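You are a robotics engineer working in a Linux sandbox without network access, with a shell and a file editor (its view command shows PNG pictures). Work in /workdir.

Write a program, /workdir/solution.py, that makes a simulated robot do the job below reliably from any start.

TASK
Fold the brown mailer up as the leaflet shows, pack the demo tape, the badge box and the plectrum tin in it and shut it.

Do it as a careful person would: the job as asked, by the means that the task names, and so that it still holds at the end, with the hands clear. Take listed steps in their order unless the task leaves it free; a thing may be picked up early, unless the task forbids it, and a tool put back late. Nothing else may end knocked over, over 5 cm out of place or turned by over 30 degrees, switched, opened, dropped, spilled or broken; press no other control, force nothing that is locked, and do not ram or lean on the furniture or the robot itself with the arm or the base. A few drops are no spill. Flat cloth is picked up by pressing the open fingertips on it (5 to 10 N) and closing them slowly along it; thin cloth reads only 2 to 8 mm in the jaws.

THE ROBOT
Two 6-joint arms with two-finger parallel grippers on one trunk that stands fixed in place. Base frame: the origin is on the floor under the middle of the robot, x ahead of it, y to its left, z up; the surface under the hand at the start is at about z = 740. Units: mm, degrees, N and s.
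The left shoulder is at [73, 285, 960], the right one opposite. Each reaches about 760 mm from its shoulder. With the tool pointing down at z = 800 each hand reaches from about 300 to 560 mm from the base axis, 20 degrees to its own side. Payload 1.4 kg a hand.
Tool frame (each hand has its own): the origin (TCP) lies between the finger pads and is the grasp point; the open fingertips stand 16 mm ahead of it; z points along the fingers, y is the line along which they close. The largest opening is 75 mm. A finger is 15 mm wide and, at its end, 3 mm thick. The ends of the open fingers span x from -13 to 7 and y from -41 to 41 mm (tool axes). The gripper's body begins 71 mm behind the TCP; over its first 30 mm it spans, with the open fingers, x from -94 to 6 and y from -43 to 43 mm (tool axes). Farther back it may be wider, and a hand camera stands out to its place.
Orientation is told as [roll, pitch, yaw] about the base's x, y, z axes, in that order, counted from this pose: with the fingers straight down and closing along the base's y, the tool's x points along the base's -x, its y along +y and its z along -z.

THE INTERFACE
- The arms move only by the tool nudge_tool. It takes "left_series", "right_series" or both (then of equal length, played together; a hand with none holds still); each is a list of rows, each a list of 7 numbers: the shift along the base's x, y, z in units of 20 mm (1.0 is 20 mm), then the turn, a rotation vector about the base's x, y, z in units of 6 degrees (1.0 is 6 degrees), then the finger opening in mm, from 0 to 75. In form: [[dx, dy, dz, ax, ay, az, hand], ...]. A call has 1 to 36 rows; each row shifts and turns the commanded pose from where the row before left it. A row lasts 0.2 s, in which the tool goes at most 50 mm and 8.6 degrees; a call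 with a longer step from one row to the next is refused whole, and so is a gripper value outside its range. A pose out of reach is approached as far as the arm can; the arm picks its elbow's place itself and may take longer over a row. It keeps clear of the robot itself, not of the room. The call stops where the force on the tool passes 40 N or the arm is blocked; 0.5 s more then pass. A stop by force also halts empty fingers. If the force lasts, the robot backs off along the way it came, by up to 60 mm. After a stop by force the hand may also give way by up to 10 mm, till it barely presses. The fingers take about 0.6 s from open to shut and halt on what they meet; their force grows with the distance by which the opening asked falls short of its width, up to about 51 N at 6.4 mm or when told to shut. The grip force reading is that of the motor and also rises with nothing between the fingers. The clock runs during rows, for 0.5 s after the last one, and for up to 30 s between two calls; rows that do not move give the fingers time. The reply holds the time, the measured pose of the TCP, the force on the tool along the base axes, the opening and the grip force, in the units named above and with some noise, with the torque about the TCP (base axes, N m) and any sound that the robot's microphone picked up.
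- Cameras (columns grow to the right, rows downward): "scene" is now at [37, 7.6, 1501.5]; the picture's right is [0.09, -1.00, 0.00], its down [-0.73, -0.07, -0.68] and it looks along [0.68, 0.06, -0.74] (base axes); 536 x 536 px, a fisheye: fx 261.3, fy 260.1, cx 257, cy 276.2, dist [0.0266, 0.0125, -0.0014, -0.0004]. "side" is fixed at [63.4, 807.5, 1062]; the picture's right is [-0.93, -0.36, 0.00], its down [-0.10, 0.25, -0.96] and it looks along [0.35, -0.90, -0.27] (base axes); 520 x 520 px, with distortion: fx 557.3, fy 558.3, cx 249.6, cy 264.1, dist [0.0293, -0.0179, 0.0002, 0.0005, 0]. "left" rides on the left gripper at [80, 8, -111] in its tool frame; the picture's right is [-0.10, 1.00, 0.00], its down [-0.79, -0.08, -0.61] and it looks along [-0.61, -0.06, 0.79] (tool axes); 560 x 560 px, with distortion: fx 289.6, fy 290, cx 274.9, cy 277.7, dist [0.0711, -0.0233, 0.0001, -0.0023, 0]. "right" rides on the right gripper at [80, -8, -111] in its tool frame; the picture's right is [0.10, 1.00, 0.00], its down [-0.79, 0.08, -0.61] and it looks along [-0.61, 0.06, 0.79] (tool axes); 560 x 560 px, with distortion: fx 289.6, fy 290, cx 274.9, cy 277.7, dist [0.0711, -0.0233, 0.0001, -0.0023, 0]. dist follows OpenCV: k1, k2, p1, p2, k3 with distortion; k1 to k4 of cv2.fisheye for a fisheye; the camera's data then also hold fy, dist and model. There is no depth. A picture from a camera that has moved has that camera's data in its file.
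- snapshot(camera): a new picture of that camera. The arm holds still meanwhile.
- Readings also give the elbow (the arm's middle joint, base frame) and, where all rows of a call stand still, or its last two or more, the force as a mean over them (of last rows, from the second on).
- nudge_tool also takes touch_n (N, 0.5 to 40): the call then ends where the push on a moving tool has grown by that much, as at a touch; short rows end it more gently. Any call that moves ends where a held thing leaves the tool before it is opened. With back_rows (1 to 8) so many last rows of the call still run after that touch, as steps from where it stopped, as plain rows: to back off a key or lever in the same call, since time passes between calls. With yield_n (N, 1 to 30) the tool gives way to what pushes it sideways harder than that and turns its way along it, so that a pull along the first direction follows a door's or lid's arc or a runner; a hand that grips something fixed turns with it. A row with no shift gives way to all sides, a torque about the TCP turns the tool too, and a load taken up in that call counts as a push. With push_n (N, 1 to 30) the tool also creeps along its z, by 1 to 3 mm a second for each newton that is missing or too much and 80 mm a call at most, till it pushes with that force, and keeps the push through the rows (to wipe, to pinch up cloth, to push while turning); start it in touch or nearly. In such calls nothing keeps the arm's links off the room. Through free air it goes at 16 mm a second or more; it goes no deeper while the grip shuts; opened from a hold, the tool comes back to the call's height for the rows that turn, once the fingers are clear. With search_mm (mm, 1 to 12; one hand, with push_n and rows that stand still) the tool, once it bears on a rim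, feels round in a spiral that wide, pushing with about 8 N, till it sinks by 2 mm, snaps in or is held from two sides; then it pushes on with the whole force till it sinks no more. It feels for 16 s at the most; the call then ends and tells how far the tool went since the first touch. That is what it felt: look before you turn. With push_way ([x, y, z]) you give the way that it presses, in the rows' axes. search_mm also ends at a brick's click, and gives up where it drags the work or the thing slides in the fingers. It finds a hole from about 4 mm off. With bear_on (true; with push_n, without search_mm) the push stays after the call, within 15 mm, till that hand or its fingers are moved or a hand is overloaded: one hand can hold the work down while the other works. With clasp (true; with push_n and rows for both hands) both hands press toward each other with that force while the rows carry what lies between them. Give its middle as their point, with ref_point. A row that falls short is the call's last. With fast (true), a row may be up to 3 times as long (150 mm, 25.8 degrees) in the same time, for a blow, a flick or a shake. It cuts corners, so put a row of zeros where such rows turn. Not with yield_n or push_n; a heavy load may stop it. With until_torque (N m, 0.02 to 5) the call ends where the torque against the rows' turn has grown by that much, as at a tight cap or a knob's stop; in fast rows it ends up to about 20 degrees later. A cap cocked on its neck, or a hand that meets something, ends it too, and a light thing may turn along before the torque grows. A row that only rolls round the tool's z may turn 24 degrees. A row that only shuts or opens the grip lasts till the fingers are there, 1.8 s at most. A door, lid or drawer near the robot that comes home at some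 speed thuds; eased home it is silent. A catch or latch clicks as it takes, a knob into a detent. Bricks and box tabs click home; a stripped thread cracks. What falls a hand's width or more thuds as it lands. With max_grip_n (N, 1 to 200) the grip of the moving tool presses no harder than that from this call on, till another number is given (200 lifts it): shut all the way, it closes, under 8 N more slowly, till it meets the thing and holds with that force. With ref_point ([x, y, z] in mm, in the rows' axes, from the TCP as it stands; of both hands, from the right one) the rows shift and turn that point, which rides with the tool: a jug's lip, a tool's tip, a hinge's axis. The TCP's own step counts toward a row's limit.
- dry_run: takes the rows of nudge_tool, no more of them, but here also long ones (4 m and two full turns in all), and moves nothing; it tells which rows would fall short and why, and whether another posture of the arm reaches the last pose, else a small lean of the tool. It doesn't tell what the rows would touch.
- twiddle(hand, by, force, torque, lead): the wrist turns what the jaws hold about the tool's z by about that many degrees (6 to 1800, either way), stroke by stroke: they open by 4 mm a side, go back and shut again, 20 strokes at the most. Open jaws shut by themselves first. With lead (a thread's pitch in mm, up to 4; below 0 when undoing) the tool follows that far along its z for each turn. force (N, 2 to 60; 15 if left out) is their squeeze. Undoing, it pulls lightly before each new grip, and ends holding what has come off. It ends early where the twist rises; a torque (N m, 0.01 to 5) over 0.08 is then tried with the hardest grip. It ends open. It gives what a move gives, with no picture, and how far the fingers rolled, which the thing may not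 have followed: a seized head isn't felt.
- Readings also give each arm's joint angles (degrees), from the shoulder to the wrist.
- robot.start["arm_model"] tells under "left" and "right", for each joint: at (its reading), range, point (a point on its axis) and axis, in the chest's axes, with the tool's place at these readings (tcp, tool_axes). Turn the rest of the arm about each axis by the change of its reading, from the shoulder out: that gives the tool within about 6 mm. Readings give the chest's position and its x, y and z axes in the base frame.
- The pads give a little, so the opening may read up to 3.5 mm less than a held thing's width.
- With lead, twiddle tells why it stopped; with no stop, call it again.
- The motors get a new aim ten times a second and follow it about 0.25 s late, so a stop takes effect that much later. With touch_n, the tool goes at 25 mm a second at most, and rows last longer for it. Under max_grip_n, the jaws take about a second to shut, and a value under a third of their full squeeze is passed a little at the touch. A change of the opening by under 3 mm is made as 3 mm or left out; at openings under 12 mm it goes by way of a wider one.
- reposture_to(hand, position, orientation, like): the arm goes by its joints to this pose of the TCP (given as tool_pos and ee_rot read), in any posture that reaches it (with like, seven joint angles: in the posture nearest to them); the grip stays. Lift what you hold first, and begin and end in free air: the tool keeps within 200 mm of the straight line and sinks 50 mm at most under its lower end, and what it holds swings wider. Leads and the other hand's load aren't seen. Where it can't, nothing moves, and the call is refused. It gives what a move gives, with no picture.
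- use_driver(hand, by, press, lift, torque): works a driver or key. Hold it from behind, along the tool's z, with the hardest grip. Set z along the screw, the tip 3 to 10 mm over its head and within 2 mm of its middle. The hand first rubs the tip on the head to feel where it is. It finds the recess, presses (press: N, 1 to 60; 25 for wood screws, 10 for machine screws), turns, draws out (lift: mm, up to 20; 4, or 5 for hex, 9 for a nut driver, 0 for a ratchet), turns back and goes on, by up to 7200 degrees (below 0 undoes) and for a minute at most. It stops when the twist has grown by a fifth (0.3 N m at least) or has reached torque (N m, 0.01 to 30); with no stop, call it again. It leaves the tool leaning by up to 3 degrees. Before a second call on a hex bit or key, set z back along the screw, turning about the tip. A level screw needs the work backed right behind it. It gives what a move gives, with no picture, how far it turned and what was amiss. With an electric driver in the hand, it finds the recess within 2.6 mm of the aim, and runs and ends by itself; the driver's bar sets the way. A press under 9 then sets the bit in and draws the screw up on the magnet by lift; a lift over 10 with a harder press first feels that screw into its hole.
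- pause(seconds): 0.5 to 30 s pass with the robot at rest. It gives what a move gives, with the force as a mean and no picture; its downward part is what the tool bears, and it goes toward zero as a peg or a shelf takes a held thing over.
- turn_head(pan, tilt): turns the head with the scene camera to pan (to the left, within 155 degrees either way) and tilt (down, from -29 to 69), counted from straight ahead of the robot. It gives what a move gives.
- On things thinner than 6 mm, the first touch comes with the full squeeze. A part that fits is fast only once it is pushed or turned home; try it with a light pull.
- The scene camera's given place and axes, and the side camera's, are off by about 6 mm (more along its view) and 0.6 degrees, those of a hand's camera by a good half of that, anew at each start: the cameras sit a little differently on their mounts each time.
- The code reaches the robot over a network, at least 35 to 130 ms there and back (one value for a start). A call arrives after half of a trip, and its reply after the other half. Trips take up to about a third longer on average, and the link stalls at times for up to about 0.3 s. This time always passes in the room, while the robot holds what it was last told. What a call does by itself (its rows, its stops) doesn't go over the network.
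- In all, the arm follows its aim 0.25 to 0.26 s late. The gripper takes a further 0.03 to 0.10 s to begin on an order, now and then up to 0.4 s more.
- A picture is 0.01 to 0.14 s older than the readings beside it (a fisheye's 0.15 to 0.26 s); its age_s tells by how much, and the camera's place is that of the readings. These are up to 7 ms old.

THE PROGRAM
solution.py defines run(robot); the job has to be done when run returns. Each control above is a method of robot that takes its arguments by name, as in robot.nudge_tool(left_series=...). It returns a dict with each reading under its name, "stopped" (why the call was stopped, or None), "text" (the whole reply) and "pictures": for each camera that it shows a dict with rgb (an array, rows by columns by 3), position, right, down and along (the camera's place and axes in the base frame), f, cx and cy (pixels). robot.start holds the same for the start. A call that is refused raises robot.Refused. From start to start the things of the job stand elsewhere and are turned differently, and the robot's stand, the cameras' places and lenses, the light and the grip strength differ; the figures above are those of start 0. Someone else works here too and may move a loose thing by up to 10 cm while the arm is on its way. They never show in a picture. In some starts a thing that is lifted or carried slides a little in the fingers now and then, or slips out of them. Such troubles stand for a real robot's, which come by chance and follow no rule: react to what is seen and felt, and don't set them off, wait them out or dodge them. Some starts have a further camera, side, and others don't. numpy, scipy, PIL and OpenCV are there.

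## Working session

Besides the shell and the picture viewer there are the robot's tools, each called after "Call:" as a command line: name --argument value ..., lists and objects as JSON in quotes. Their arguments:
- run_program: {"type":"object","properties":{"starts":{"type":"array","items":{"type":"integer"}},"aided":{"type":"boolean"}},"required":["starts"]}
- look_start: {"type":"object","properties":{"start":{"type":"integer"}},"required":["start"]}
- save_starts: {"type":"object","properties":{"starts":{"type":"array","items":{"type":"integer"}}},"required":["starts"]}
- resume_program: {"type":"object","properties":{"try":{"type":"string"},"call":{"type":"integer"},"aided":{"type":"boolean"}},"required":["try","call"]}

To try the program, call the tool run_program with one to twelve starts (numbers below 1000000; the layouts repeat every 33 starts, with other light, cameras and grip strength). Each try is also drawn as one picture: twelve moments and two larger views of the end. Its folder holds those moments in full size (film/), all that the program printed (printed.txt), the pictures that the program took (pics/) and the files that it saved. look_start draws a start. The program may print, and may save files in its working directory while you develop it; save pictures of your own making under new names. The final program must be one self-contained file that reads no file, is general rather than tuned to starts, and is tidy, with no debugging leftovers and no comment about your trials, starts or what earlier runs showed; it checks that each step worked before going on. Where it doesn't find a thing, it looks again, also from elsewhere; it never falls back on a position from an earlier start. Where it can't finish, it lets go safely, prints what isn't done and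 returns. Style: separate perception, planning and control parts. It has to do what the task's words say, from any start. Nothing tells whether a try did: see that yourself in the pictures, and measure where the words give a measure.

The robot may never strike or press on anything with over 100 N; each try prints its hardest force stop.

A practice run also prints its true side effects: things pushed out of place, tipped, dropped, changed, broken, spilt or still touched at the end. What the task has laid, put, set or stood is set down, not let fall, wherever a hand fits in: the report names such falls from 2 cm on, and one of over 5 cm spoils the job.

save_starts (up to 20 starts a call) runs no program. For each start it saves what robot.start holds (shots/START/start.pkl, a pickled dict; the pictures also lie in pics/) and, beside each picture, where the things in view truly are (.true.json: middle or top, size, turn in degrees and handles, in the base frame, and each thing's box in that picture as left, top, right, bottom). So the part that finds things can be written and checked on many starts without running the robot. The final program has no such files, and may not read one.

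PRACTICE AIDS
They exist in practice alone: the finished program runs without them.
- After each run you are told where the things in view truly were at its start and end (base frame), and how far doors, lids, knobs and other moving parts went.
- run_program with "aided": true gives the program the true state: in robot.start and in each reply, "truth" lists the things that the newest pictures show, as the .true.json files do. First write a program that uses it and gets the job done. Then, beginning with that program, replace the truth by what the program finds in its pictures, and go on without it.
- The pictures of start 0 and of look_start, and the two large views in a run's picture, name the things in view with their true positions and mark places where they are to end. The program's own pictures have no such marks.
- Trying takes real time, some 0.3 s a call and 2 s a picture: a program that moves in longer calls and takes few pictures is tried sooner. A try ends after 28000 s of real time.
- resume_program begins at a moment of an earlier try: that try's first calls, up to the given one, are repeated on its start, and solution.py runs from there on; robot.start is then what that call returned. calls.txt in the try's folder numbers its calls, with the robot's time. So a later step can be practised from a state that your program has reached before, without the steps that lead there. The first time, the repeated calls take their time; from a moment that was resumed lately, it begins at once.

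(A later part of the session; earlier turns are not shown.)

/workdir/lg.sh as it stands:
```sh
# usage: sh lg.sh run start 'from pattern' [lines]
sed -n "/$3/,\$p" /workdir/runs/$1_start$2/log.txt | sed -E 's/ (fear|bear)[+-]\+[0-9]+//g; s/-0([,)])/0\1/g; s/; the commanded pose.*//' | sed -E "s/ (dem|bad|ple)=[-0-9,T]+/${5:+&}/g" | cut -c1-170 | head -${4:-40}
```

```bash
cd /workdir; sh lg.sh 105 62 'roll the left' 75
```

```text
== 251 roll the left wall sim 510 real 894
252 drag l(-405,-32,361) F(0,0,-1) e(-1,-2,2) r(0,0,0) w30.0  
253 pinch r(-25,-59,46) F(1,0,0) e(-1,0,-2) r(0,0,0) w50.0  
254 pinch r(-25,-56,46) F(1,0,0) e(-1,1,-2) r(0,0,0) w2.3 front=88 back=77 @=358,0,-89 
255 track r(-26,-58,46) F(3,-2,1) e(-1,-1,-2) r(0,0,0) w2.3 front=87 back=76 @=376,2,-90 
256 let_go r(-26,-60,105) F(2,-1,-1) e(0,0,-2) r(0,0,0) w49.4  
260 SURVEY 791/908=0.87 0.2s d (-1,0,0) fear+-10  
261 pinch r(88,38,53) F(0,0,0) e(0,-1,-2) r(0,0,0) w39.5  
262 pinch r(88,39,53) F(0,-1,0) e(-1,0,-1) r(0,0,0) w2.2 bear+=90 @=376,3,-90 
263 approach r(94,28,47) F(-1,2,1) e(-1,0,-2) r(0,0,0) w2.2 l(-277,-9,79) F(1,0,0) e(-1,-3,-1) r(-1,0,0) w0.0 back=88 outer+=9 @=376,2,-90 T9 
264 scoop l(-219,-7,14) F(-1,1,-1) e(-2,-1,0) r(0,0,0) w0.0  
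265 set_down r(88,25,45) F(1,0,11) e(1,-2,-4) r(-1,0,0) w2.2 outer+=1 outer-=10 top-=6 inner-=5 @=377,2,-90 
267 GLANCE 182/292=0.62 0.1s d (-2,0,0) fear+-10 outer--10  
268 fold l(-85,14,125) F(-2,1,0) e(0,-3,2) r(0,-1,0) w56.3 back=89 bear+=89 fear-=90 bear-=90 outer-=90 top-=7 inner-=6 @=379,3,-91 T1 
269 fold l(-50,17,95) F(-2,-1,2) e(-5,-1,-1) r(0,0,0) w56.3 back=88 top-=56 inner-=14 @=379,3,-91 
270 fold l(-46,13,70) F(0,1,1) e(-4,-5,-5) r(-1,1,0) w53.4 fear-=89 bear-=89 outer-=86 top-=93 inner-=12 
Starting over: CHAOS in fold 0.0.
271 back_out l(-81,-29,111) F(1,1,-1) e(-3,0,2) r(0,0,0) w75.0 fear-=88 bear-=88 outer-=78 top-=67 inner-=5 
272 back_out r(88,0,97) F(0,-1,0) e(-1,1,-2) r(0,0,0) w27.2 back=78 bear+=87 bear-=86 top-=68 
273 pose_both outer+=0 outer-=47 top-=47 inner-=1 
276 SURVEY 826/929=0.89 0.5s d (-1,1,0) back-0 fear+-10 outer-+1 top--46 inner-+48  
277 pinch r(87,35,51) F(1,0,1) e(0,-1,-3) r(0,0,0) w40.2  
278 pinch r(87,36,51) F(0,-1,0) e(-1,-1,-3) r(0,0,0) w2.2 bear+=90 @=379,4,-91 
279 approach r(88,27,46) F(-1,1,2) e(1,-1,-4) r(0,0,0) w2.2 l(-164,16,118) F(-1,0,2) e(-2,-2,-1) r(-1,0,0) w75.0 back=88 bear+=89 outer-=46 wing-=-1 @=380,4,-92 
280 scoop l(-150,23,48) F(-4,-1,4) e(-7,6,8) r(2,0,1) w75.0 back=90 outer-=37 top-=68 inner-=4 @=381,2,-92 T2 
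281 set_down r(88,25,44) F(1,2,8) e(4,-3,-6) r(-1,0,0) w2.2 outer-=38 @=381,1,-93 T2 
283 GLANCE 241/278=0.87 0.1s d (-2,0,1) fear+-10 outer-+10 top--66 inner-+45  
284 fold l(-90,22,77) F(-4,-3,4) e(3,9,17) r(3,0,-1) w75.0 back=89 bear+=88 fear-=90 bear-=90 outer-=90 top-=65 inner-=3 @=384,1,-94 T1 
285 fold l(-56,23,56) F(-4,-8,17) e(1,9,21) r(3,6,0) w73.8 bear+=89 fear-=85 bear-=86 outer-=55 top-=99 inner-=11 @=386,0,-93 
286 gather l(-95,25,60) F(-5,-11,21) e(-16,14,36) r(6,6,1) w73.7 back=92 bear-=88 outer-=54 inner-=12 @=387,0,-94 T3 
287 squeeze l(-99,26,59) F(-3,-2,8) e(-11,16,25) r(5,3,1) w73.7 bear+=88 outer+=1 fear-=84 outer-=49 top-=101 
289 ease l(-117,23,42) F(-5,-2,8) e(-27,12,14) r(4,6,4) w62.6 back=89 outer+=0 bear-=83 outer-=34 top-=95 inner-=6 @=387,-1,-94  <stopped in row 3 (left hand): the held t
290 squeeze l(-111,19,56) F(-3,-3,14) e(-22,10,22) r(3,7,1) w47.0 back=86 bear-=84 outer-=50 top-=87 inner-=-2 @=387,-1,-95 
291 ease l(-113,21,52) F(-6,-7,16) e(-26,12,24) r(4,7,2) w51.5 back=87 bear+=87 bear-=83 outer-=47 inner-=3 
292 push_home l(-120,23,32) F(-7,1,16) e(-32,13,14) r(4,8,3) w66.7 back=88 bear-=81 outer-=28 top-=106 inner-=6 @=386,-1,-95 
293 push_home l(-127,18,11) F(-8,1,22) e(-32,1,-6) r(0,6,4) w71.8 back=91 bear+=89 fear-=83 bear-=78 outer-=9 top-=117 @=382,-9,-93 
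294 squeeze l(-139,17,16) F(-4,-2,-1) e(-30,-19,-18) r(-5,7,-2) w32.8 back=88 fear+=87 bear+=95 fear-=42 bear-=42 outer-=5 inner-=1 @=371,-23,-88 
295 ease l(-139,17,16) F(-7,-4,9) e(-30,-19,-12) r(-5,7,0) w33.6 fear-=43 inner-=2 
296 push_home l(-141,19,14) F(-12,-7,30) e(-32,-18,-4) r(-4,7,0) w34.7 back=89 bear+=94 fear-=42 bear-=39 outer-=4 top-=110 inner-=10 
299 push_home l(-143,21,14) F(-2,-1,6) e(-34,-14,-3) r(-3,7,1) w35.8 back=91 bear+=95 fear-=40 bear-=37 outer-=3 @=373,-23,-88  <stopped in row 4 (left hand): the force o
Starting over: stopped in row 2 (left hand): the force on the tool passed its limit at 43 N (the readings are from after the stop)
300 back_out l(-143,-14,55) F(1,1,-1) e(-2,-3,-4) r(-1,0,0) w60.7 bear+=96 fear-=53 bear-=38 top-=81 inner-=2 @=370,-24,-86 
301 back_out r(78,-5,91) F(0,1,-1) e(0,-4,-2) r(-1,0,0) w28.7 front=74 back=78 bear+=87 bear-=60 top-=80 
302 pose_both l(-269,0,230) F(1,0,1) e(-1,-5,-7) r(-1,0,-1) w60.7 r(208,-39,235) F(1,2,0) e(-3,-3,-2) r(0,0,1) w28.7 fear-=64 bear-=61 top-=65 @=369,-24,-85 
307 SURVEY 668/904=0.74 0.5s d (-1,1,0) back-1 fear+-9 outer-+17 top--68 inner-+68 BAD 
308 drag l(-431,-10,360) F(0,0,0) e(-2,-2,2) r(0,0,0) w60.7 lid=-46 
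309 pinch r(-24,-70,46) F(1,-1,1) e(1,-1,-1) r(0,0,0) w49.7 outer-=16 
310 pinch r(-25,-68,47) F(0,0,0) e(1,0,0) r(0,0,0) w2.5 front=76 back=77 
311 track r(-24,-59,49) F(2,0,0) e(1,-1,1) r(0,0,0) w2.5 front=86 back=75 outer-=14 inner-=1 @=377,2,-90 T1 
312 let_go r(-24,-62,109) F(-1,2,0) e(1,-1,1) r(0,0,0) w49.7 @=377,2,-90 
316 SURVEY 814/943=0.86 0.2s d (-1,2,0) fear+-9 top--68 inner-+68  
317 pinch r(87,38,53) F(0,0,0) e(1,-1,-2) r(0,0,0) w39.7  
318 pinch r(87,39,53) F(-1,-1,0) e(0,-1,-1) r(0,0,0) w2.2 bear+=90 @=377,3,-90 
319 approach r(88,26,47) F(-1,2,2) e(1,0,-3) r(-1,0,0) w2.2 l(-208,20,69) F(1,0,1) e(0,0,-1) r(0,0,0) w74.6 back=88 outer-=10 @=378,3,-90 
320 scoop l(-159,22,9) F(-1,0,1) e(-1,-2,-2) r(0,0,0) w74.6 bear+=91 bear-=60 outer-=9 @=376,0,-89 
321 set_down r(87,23,45) F(0,2,8) e(3,-4,-5) r(-1,0,0) w2.2  
323 GLANCE 151/267=0.57 0.2s d (-4,0,0) fear+-9 outer-+11 top--67 inner-+68  
324 fold l(-134,30,49) F(-4,-1,1) e(-24,-11,-11) r(-2,6,1) w75.0 back=83 bear+=96 fear-=65 bear-=63 outer-=20 top-=115 inner-=6 @=365,-16,-86 
326 fold l(-105,27,29) F(-4,-3,8) e(-29,-6,-6) r(-1,7,0) w35.6 back=85 bear+=98 fear-=70 bear-=51 outer-=0 top-=123 inner-=2 @=371,-18,-85  <stopped in row 10 (left hand)
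327 gather l(-130,28,31) F(-6,-10,20) e(-31,-5,7) r(0,9,0) w27.0 back=86 fear-=67 bear-=40 top-=128 inner-=-8 @=373,-19,-85 
328 squeeze l(-151,29,38) F(-5,-3,11) e(-41,-2,4) r(1,10,3) w2.3 fear-=66 bear-=57 top-=108 inner-=-6 @=374,-21,-86 
329 ease l(-148,30,34) F(-5,-5,11) e(-38,-1,6) r(1,9,3) w6.2 top-=110 inner-=-4 
330 push_home l(-149,31,26) F(-5,-5,26) e(-39,0,8) r(1,10,3) w7.4 top-=116 inner-=-8 
331 push_home l(-151,29,21) F(-4,-5,34) e(-41,-2,4) r(1,10,3) w7.4 top-=123 inner-=-15 
332 squeeze l(-152,33,30) F(-6,1,0) e(-42,0,-4) r(1,9,4) w2.2 outer-=1 top-=110 inner-=-10 @=374,-21,-85 T1 
333 ease l(-144,32,26) F(-7,0,5) e(-36,-1,-2) r(0,8,3) w13.3 outer-=0 top-=117 inner-=-6 @=374,-21,-85 
334 push_home l(-144,34,23) F(-4,-3,24) e(-36,0,5) r(1,8,3) w13.7 top-=129 inner-=-17 @=373,-21,-85 
335 push_home l(-144,32,16) F(-1,-2,27) e(-36,-2,-1) r(1,8,3) w13.8 fear-=68 top-=164 inner-=-52 
336 squeeze l(-150,34,27) F(-6,1,0) e(-40,0,-7) r(0,9,3) w3.0 top-=132 inner-=-31 @=373,-22,-85 T1 
337 ease l(-150,34,26) F(-6,-3,7) e(-39,0,-2) r(0,9,3) w3.4 top-=135 inner-=-33 @=373,-22,-85 
338 push_home l(-148,33,22) F(-5,-4,24) e(-39,-1,4) r(1,9,3) w3.6 top-=168 inner-=-67 @=373,-21,-85 
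339 push_home l(-150,31,18) F(-5,-4,34) e(-41,-3,1) r(0,9,3) w3.7 top-=169 
340 squeeze l(-151,34,27) F(-7,2,0) e(-40,0,-7) r(0,8,3) w2.3 outer-=1 top-=136 inner-=-37 @=373,-22,-85 T1 
341 ease l(-143,33,24) F(-7,-1,4) e(-35,-1,-4) r(0,7,3) w13.3 outer-=0 top-=140 inner-=-30 @=373,-22,-85 
342 push_home l(-143,33,19) F(-5,-3,22) e(-34,-1,1) r(0,7,2) w13.7 top-=168 inner-=-57 
```

```bash
cd /workdir; grep -l 'does not go into' runs/*/log.txt; for r in 097 101 102 103 104; do for d in runs/${r}_start*; do awk -v d=${d##*/} '/^==/{s=$3" "$4" "$5" "$6} /^[0-9]+ scoop/{c[s]++} /Starting/{print d,"["s"]",substr($0,1,130)} END{for(k in c) if(c[k]>1) print d,k,c[k]}' $d/log.txt; done; done; grep -n 'PANELS = ' -A28 src/a_geometry.py | cut -c1-150; sed -n 176,215p src/a_geometry.py
```

```text
097_start26 [make room for it] Starting over: the badge box is not where it was.
097_start26 [make room for it] Starting over: the badge box is not to be seen.
097_start27 [pack the badge box] Starting over: stopped in row 6 (right hand): the held thing left the tool; the commanded pose is now the measured one.
101_start2 [pack the demo tape] Starting over: stopped in row 23 (left hand): the held thing left the tool; the commanded pose is now the measured one.
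101_start31 [fold the front wall] Starting over: stopped in row 5 (right hand): the force on the tool passed its limit at 40 N (the readings are from after the stop
101_start33 [fold the front wall] Starting over: stopped in row 5 (left hand): the force on the tool passed its limit at 40 N (the readings are from after the stop)
101_start33 [pack the badge box] Starting over: stopped in row 22 (right hand): the held thing left the tool; the commanded pose is now the measured one.
101_start33 [pack the badge box] Starting over: stopped in row 21 (right hand): the held thing left the tool; the commanded pose is now the measured one.
101_start33 [pack the plectrum tin] Starting over: stopped in row 22 (right hand): the held thing left the tool; the commanded pose is now the measured one.
101_start33 [pack the plectrum tin] Starting over: stopped in row 6 (right hand): the held thing left the tool; the commanded pose is now the measured one.
101_start7 [roll the left wall] Starting over: stopped in row 4 (right hand): the force on the tool passed its limit at 40 N (the readings are from after the stop
101_start7 roll the left wall 2
102_start39 [pack the plectrum tin] Starting over: stopped in row 17 (right hand): the held thing left the tool; the commanded pose is now the measured one.
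102_start42 [pack the demo tape] Starting over: the demo tape is not where it was.
102_start42 [pack the demo tape] Starting over: the demo tape is not where it was.
102_start42 [pack the demo tape] Starting over: the demo tape is not where it was.
102_start42 [pack the demo tape] Starting over: the demo tape is not where it was.
102_start42 [pack the demo tape] Starting over: the demo tape is not where it was.
102_start42 [pack the demo tape] Starting over: the demo tape is not where it was.
102_start42 [pack the demo tape] Starting over: the demo tape is not where it was.
102_start42 [pack the demo tape] Starting over: the demo tape is not where it was.
102_start44 [fold the front wall] Starting over: stopped in row 3 (left hand): the force on the tool passed its limit at 40 N (the readings are from after the stop)
102_start45 [pack the badge box] Starting over: stopped in row 9 (right hand): the held thing left the tool; the commanded pose is now the measured one.
103_start49 [roll the left wall] Starting over: stopped in row 4 (right hand): the force on the tool passed its limit at 40 N (the readings are from after the stop
103_start49 roll the left wall 4
103_start50 [pack the badge box] Starting over: stopped in row 14 (right hand): the held thing left the tool; the commanded pose is now the measured one.
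104_start49 [turn the right ears] Starting over: stopped in row 7 (left hand): the force on the tool passed its limit at 40 N (the readings are from after the stop)
104_start49 roll the right wall 4
104_start54 [fold the front wall] Starting over: stopped in row 5 (left hand): the force on the tool passed its limit at 40 N (the readings are from after the stop)
104_start57 [make room for it] Starting over: stopped in row 6 (right hand): the held thing left the tool; the commanded pose is now the measured one.
104_start57 [fold the front wall] Starting over: stopped in row 6 (left hand): the force on the tool passed its limit at 40 N (the readings are from after the stop)
104_start60 [fold the front wall] Starting over: stopped in row 6 (left hand): the force on the tool passed its limit at 40 N (the readings are from after the stop)
212:PANELS = mailer_panels()
213-
214-
215-class Mailer:
216-    """Where the mailer lies and how far each crease is folded (0 flat, 90 as in the shut box)."""
217-
218-    def __init__(self, x, y, yaw, angles=None):
219-        self.pos, self.yaw, self.R = vec(x, y, TABLE + CARD / 2), yaw, rot_z(yaw)
220-        self.angles = {**dict.fromkeys(PANELS, 0.0), **(angles or {})}
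221-        self._frames = {}
222-
223-    def _changed(self, **fields):
224-        other = copy.copy(self)
225-        other.__dict__.update(fields, _frames={})
226-        return other
227-
228-    def bent(self, angles):
229-        return self._changed(angles={**self.angles, **angles})
230-
231-    def placed(self, x, y, yaw):
232-        return Mailer(x, y, yaw, self.angles)
233-
234-    def toward(self, place, share):
235-        """The mailer a share of the way to the place (x, y, yaw)."""
236-        x, y = self.pos[:2] + share * (vec(*place[:2]) - self.pos[:2])
237-        return self.placed(x, y, self.yaw + share * wrap(place[2] - self.yaw))
238-
239-    def tipped(self, panel, angle):
240-        """The mailer tipped up about the crease of a panel of the base."""


def mailer_panels():
    """The flat blank: panel -> (parent, way from the base to its crease, distance of the crease, outline).

    The origin is the middle of the base, y points from the front wall to the lid, and the panels that
    come in pairs are keyed (name, side) with the side the sign of their x. The base hinges on the table at its
    back edge: a negative angle there means that the weight of the open lid has tipped the mailer back.
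    """
    def mirrored(half):
        return half + [(-x, y) for x, y in half[::-1]]

    panels = {
        'base': (None, (0, 1), 56.5, mirrored([(90.5, -56.5), (90.5, 56.5)])),
        'front': ('base', (0, -1), 56.5,
                  mirrored([(3.6, -120.7), (6.7, -122.8), (9.5, -129.5), (86.3, -129.5), (86.3, -56.5)])),
        'back': ('base', (0, 1), 56.5, mirrored([(86.3, 56.5), (86.3, 129.5)])),
        'lid': ('back', (0, 1), 129.5, mirrored([(80, 129.5), (80, 239)])),
        'flap': ('lid', (0, 1), 239, mirrored([(75, 239), (75, 282.5), (70, 297), (60, 303), (52, 304.2)])),
    }
    ear = [(87.5, 128), (114.3, 125.8), (139.5, 112), (139.5, 64.3), (135.8, 60.3), (87.5, 60.3)]
    inner = [(170.5, 54), (242.5, 51), (242.5, 41), (244.5, 38.5), (244.5, 21), (242.5, 19)]
    wing = [(80, 133.8), (90, 135.5), (100, 139), (111, 146), (122.5, 155.8), (133.8, 168.8), (142.6, 180.5),
            (142.6, 212), (80, 232.5)]
    for s in BOX_SIDES:
        for name, parent, crease, outline in (
                ('front ear', 'front', 87.5, [(x, -y) for x, y in ear]),
                ('back ear', 'back', 87.5, ear),
                ('outer', 'base', 90.5, [(90.5, -58), (164, -58), (164, 58), (90.5, 58)]),
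                ('top', ('outer', s), 164, [(164, -55), (170.5, -55), (170.5, 55), (164, 55)]),
                ('inner', ('top', s), 170.5, inner + [(x, -y) for x, y in inner[::-1]]),
                ('wing', 'lid', 80, wing)):
            panels[name, s] = (parent, (s, 0), crease, [(s * x, y) for x, y in outline])
    return panels


PANELS = mailer_panels()


class Mailer:
```

```bash
cd /workdir; cat dev/mid.py; cat tools/fake.py; cat tools/sub.py
```

```text
_thaw=thaw
def thaw(robot):
    job,i=_thaw(robot)
    for a in job.arms.values():
        a.read(robot.start); a.aim=replace(a.aim,command=a.pose,opening=75); a.in_step=False; a.rebase()
    return job,i
exec(open('/workdir/tools/lib.py').read())
import inspect,collections
def truth_of(k):
    T={}
    for f in glob.glob(f'/workdir/shots/{k}/pics/*.true.json'):
        j=json.load(open(f)); T.update({t['name']:t for t in (j if isinstance(j,list) else j['things'])})
    return T
def where():
    return '/'.join('%s:%d'%(f.function,f.lineno) for f in inspect.stack(0)[::-1] if f.filename.endswith('e_job.py') and f.function not in ('achieve','play','visit','routed','run','<lambda>','<dictcomp>','achieve_fold','prepared_attempt'))
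NOTES=collections.OrderedDict()
def note(kind,v):
    k=(kind,where().split('/',1)[0].split(':')[0],where().split('/')[-1]); NOTES[k]=min(NOTES.get(k,1e9),v)
class Fake:
    class Refused(Exception): pass
    def __init__(s,k):
        s.start=pickle.load(open(f'/workdir/shots/{k}/start.pkl','rb')); s.pose={h:pose_of(s.start,h) for h in SIDE}; s.w=dict.fromkeys(SIDE,75); s.t=0; s.n=0
    def reply(s):
        r=dict(stopped=None,text='click'); s.n+=1
        for h,(p,R) in s.pose.items():
            r[h+'_tool_pos']=p; r[h+'_joint angles']=[0]*7; r[h+'_ee_rot']=Rotation.from_matrix(R@TOOL_DOWN.T).as_euler('xyz',degrees=True); r[h+'_width']=s.w[h] if s.w[h]>0 else 60
        return r
    def nudge_tool(s,**k):
        for h in SIDE:
            rows=k.get(h+'_series',[]); assert len(rows)<=36
            for r in rows:
                r=np.array(r); assert np.linalg.norm(r[:3])<=2.5 and np.linalg.norm(r[3:6])*6<=8.6
                p,R=s.pose[h]; s.pose[h]=p,R=p+20*r[:3],rotation(6*r[3:6])@R; s.w[h]=r[6]
                m=leeway(h,Way(p+R@TIP,R))
                if m<2: note('leeway '+h,m)
        g=(cdist(*(B[:,:3] for B in [arm_balls(h,inverse(h,*s.pose[h]),s.w[h]) for h in SIDE]))-arm_balls('left',np.zeros(6),0)[:,3][None]-arm_balls('left',np.zeros(6),0)[:,3][:,None]).min()
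        if g<10: note('arms',g)
        s.t+=.6+.2*max(len(k.get(h+'_series',[])) for h in SIDE); return s.reply()
    def pause(s,seconds): s.t+=seconds; return s.reply()
    def turn_head(s,**k): return s.reply()
_route=Room.route
def route(self,hand,start,end):
    path=_route(self,hand,start,end); r=self.risk(hand,[start,*path],max(start.opening,end.opening or 0))
    if r>5: note('risk '+hand,-r)
    return path
Room.route=route
def fake_run(k,verbose=False,jitter=0,upto=99):
    global find_item,seen_in_box
    T=truth_of(k); robot=Fake(k); job=Job(robot); t=T['brown mailer']; job.mailer=Mailer(*t['centre'][:2],t['yaw']); rng=np.random.default_rng(k)
    for n in SIZES:
        if n not in T: print(k,'no truth for',n); T[n]=dict(centre=(400,-500+100*(n==TIN)) if n!=TAPE else (400,400),yaw=-50)
    job.items={n:Item(n,vec(*T[n]['centre'][:2],TABLE),T[n]['yaw']) for n in SIZES}
    def survey(ranges=None):
        job.pose_both(watching); m=(job.outcomes or [job.mailer])[0]
        if job.outcomes: m=m.placed(*(m.pos[:2]+jitter*rng.uniform(-10,10,2)),m.yaw+jitter*rng.uniform(-3,3))
        job.mailer=m; job.outcomes=[]
    job.survey=survey; job.glance=lambda *a:None; job.body.view=lambda n:None
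    find_item=lambda cam,name,near=None:job.items[name]; seen_in_box=lambda *a:True
    job.pose_both(stowed); t0=time.time()
    for name,step in job.steps()[1:upto]:
        try: step()
        except Trouble as e: print(k,'GAVE UP',name,e); break
        if verbose: print(name,round(robot.t),robot.n,round(time.time()-t0,1))
    return job,robot
if __name__=='__main__':
    for k in map(int,sys.argv[2:]):
        job,robot=fake_run(k,len(sys.argv)==3,0,int(sys.argv[1])); print('start',k,round(robot.t),*[f'\n   {a} {v:.0f}' for a,v in NOTES.items()]); NOTES.clear()
def sub(f,a,b,n=1):
    f={'a':'src/a_geometry.py','b':'src/b_see.py','c':'src/c_plan.py','d':'src/d_control.py','e':'src/e_job.py','h':'dev/hook.py'}.get(f,f)
    s=open(f).read(); assert s.count(a)>=1,(f,a); assert n==0 or s.count(a)==n,(f,a,s.count(a)); open(f,'w').write(s.replace(a,b))
```

```bash
cd /workdir; for k in 101_start31 101_start33 102_start44 104_start54 104_start57 104_start60; do echo "--- $k"; grep -B6 -m1 'Starting over: stopped.*the force' runs/$k/log.txt | sed -E 's/; the commanded pose.*//' | cut -c1-200 | head -6; done; grep -h -A1 ' fold .* inner[+-]=[45][0-9]' runs/10[1-4]_start*/log.txt | grep -o ' fold [lr]([-0-9,]*) F([-0-9,]*) e([-0-9,]*)' | awk '{print $2,$4}' | tr '\n' ' ' | cut -c1-1800; echo; grep -h ' squeeze ' runs/10[1-4]_start*/log.txt | grep -o ' w[0-9.]*' | sort | uniq -c | tr '\n' ' '
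```

```text
--- 101_start31
108 SURVEY 817/832=0.98 0.2s d (-0,-0,0)  
== 108 fold the front wall sim 170 real 239
109 approach l(-1,177,1) F(-1,-0,9) e(-0,-2,-0) r(-0,0,0) w0.0 r(200,-2,0) F(1,-1,8) e(0,-3,-1) r(-0,-0,-0) w0.0  
110 shove l(-14,160,-0) F(3,2,9) e(-2,-6,-2) r(-1,0,-0) w0.0 r(216,22,1) F(-2,-4,7) e(0,-1,-0) r(0,-0,0) w0.0 @=406,-37,-73 
111 shove l(-25,147,0) F(1,2,9) e(-4,-5,-1) r(-1,0,-0) w0.0 r(222,46,1) F(1,-5,6) e(-2,5,0) r(1,0,0) w0.0 flap=1 @=376,-56,-58 
112 shove l(-35,142,2) F(0,1,1) e(-7,-0,1) r(-0,1,0) w0.0 r(224,62,0) F(0,-0,-0) e(-5,2,-1) r(0,1,0) w0.0 flap=0 @=353,-56,-46  <stopped in row 5 (right hand): the force on the tool passed its limit a
--- 101_start33
91 ITEM demo tape scene (2,4,0) 
95 SURVEY 674/676=1.00 0.2s d (0,-1,-0)  
== 95 fold the front wall sim 146 real 205
96 approach l(-199,0,-0) F(-0,1,8) e(-0,-1,-2) r(-0,0,0) w0.0 r(3,261,0) F(1,-0,10) e(1,-2,-1) r(-0,-0,-0) w0.0  
97 shove l(-237,21,0) F(3,-2,5) e(-8,-1,-1) r(-0,2,-0) w0.0 r(3,253,-1) F(0,4,8) e(2,-6,-2) r(-1,-0,0) w0.0 @=346,-43,-120 
98 shove l(-256,36,-1) F(-0,1,1) e(24,-10,-2) r(-3,0,-3) w0.0 r(-3,255,2) F(2,-1,-0) e(0,29,1) r(2,3,-3) w0.0 @=333,-14,-125  <stopped in row 5 (left hand): the force on the tool passed its limit at 4
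--- 102_start44
155 shove l(94,-94,2) F(-4,1,8) e(9,-0,1) r(0,-2,0) w0.0 r(-176,-25,3) F(-2,3,8) e(3,-7,2) r(-1,-1,0) w0.0 @=360,-40,123 
156 shove l(102,-97,3) F(-5,1,7) e(8,-1,1) r(-0,-1,0) w0.0 r(-170,-35,4) F(-0,6,5) e(3,-6,2) r(-1,-0,0) w0.0 @=367,0,130 
157 leave l(96,-97,90) F(0,0,-1) e(3,-0,-1) r(-0,-0,0) w0.0 r(-172,-29,89) F(0,-1,-1) e(1,0,-3) r(1,-0,-0) w0.0 @=366,0,130 
161 SURVEY 555/563=0.99 0.1s d (1,0,1)  
162 approach l(61,-87,2) F(-1,-1,11) e(1,1,1) r(-0,-0,0) w0.0 r(-200,-1,3) F(0,2,11) e(0,2,1) r(0,0,-0) w0.0  
163 shove l(66,-90,4) F(1,-1,1) e(-17,5,2) r(-0,-0,-2) w0.0 r(-198,-5,5) F(-0,-2,1) e(-14,30,4) r(3,-1,-3) w0.0 @=366,2,131  <stopped in row 3 (left hand): the force on the tool passed its limit at 40
--- 104_start54
104 ITEM badge box scene (2,-4,0) 
108 SURVEY 693/700=0.99 0.2s d (-0,1,0)  
== 108 fold the front wall sim 167 real 219
109 approach l(-201,-3,-1) F(-1,-1,9) e(-1,-2,-3) r(-0,0,0) w0.0 r(1,259,-1) F(1,-2,9) e(2,-3,-2) r(-0,-0,-0) w0.0  
110 shove l(-231,28,-1) F(2,-7,6) e(-3,6,-2) r(1,1,-0) w0.0 r(8,257,-2) F(-3,1,9) e(8,-4,-3) r(-1,-1,-0) w0.0 @=340,17,-115 
111 shove l(-255,57,-2) F(-1,0,0) e(6,-9,-3) r(-1,-1,-1) w0.0 r(1,262,2) F(3,-2,1) e(-9,8,1) r(1,2,-0) w0.0 @=325,28,-122  <stopped in row 5 (left hand): the force on the tool passed its limit at 40 N
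--- 104_start57
118 ITEM demo tape scene (1,4,0) 
122 SURVEY 743/745=1.00 0.1s d (-0,0,-0)  
== 122 fold the front wall sim 205 real 247
123 approach l(-201,-0,1) F(1,0,9) e(-1,-2,-1) r(-0,0,-0) w0.0 r(2,178,0) F(1,1,9) e(1,-2,-1) r(-0,-0,-0) w0.0  
124 shove l(-227,33,0) F(3,-5,7) e(-0,-2,-1) r(-0,0,-0) w0.0 r(6,170,-1) F(-4,3,9) e(4,-7,-3) r(-2,-1,0) w0.0 @=362,11,-106 
125 shove l(-245,71,-0) F(0,0,1) e(1,-2,-2) r(0,-0,-0) w0.0 r(3,171,1) F(1,-2,1) e(-4,6,-1) r(0,2,-1) w0.0 @=340,36,-117  <stopped in row 6 (left hand): the force on the tool passed its limit at 40 N 
--- 104_start60
92 pose_both l(-329,-171,233) F(0,1,1) e(-3,1,-4) r(-0,0,-0) w74.9 r(117,18,235) F(1,1,-0) e(1,2,-2) r(-0,-0,0) w74.9  
95 SURVEY 686/688=1.00 0.1s d (-1,-1,-1)  
== 95 fold the front wall sim 148 real 192
96 approach l(-197,0,1) F(0,-2,10) e(2,-2,-0) r(-0,0,0) w0.0 r(7,259,-0) F(3,-2,9) e(2,-2,-1) r(-0,-1,-0) w0.0  
97 shove l(-233,7,1) F(3,-1,6) e(-7,0,0) r(0,1,1) w0.0 r(2,237,-1) F(-1,3,8) e(0,-7,-2) r(-1,-0,0) w0.0 @=369,-49,-125 
98 shove l(-253,15,-0) F(1,-0,-0) e(4,0,-2) r(-1,1,-0) w0.0 r(-2,228,2) F(-1,1,0) e(-5,11,1) r(1,2,-1) w0.0 @=350,1,-132  <stopped in row 6 (left hand): the force on the tool passed its limit at 40 N 
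l(-58,19,35) e(-2,-1,0) r(61,22,37) e(4,2,2) l(-58,22,33) e(-2,-1,-1) r(57,21,34) e(2,1,-0) l(-58,17,38) e(1,1,3) r(57,20,36) e(2,1,2) l(-60,18,36) e(-3,0,1) r(57,18,35) e(0,-1,1) l(-56,23,37) e(0,1,3) r(59,22,35) e(2,2,1) l(-58,24,36) e(1,2,2) r(59,25,39) e(-1,4,4) l(-57,20,37) e(-0,1,3) r(57,19,37) e(1,0,3) l(-57,20,34) e(0,-0,-0) r(58,20,35) e(0,2,1) l(-59,20,34) e(-0,1,-1) r(57,21,35) e(3,1,1) l(-59,24,35) e(-3,1,1) r(58,21,36) e(2,1,1) l(-57,19,37) e(-0,1,3) r(57,18,35) e(-0,-2,1) l(-58,20,37) e(-1,1,3) r(58,18,34) e(1,-0,-0) l(-57,22,38) e(-1,2,4) r(59,20,36) e(1,1,2) l(-60,19,35) e(-3,1,0) r(57,20,36) e(1,1,2) l(-61,22,36) e(-5,1,2) r(60,19,34) e(5,2,0) l(-59,21,35) e(-2,2,1) r(60,19,33) e(3,-0,-2) l(-60,22,36) e(-3,1,2) r(59,22,36) e(2,2,2) l(-58,22,36) e(-1,2,2) r(56,24,34) e(-1,3,0) l(-57,23,38) e(-0,2,3) r(59,22,37) e(2,1,3) l(-58,18,35) e(-0,-1,1) r(58,19,37) e(0,0,3) l(-59,20,37) e(-1,1,3) l(-57,22,33) e(-1,0,-1) r(59,20,36) e(1,2,1) l(-59,19,36) e(-3,1,1) r(57,20,36) e(1,0,1) l(-57,19,34) e(0,1,-1) r(57,20,33) e(1,-0,-1) l(-59,13,37) e(-3,1,2) l(-58,21,34) e(0,2,-0) r(57,22,38) e(0,2,4) l(-58,19,35) e(-0,1,1) r(57,20,37) e(0,2,3) l(-58,20,38) e(-1,1,3) r(58,21,36) e(3,1,1) l(-57,18,37) e(-2,-0,2) r(59,21,37) e(2,2,3) l(-58,19,35) e(-0,0,0) r(57,21,36) e(0,2,2) l(-58,19,36) e(-0,2,1) r(58,21,36) e(2,-0,2) l(-57,24,37) e(-1,2,2) r(58,22,33) e(3,1,-1) 

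     20  w2.1       3  w8.3      27  w8.4      21  w8.5      26  w8.6       1  w8.7 
```

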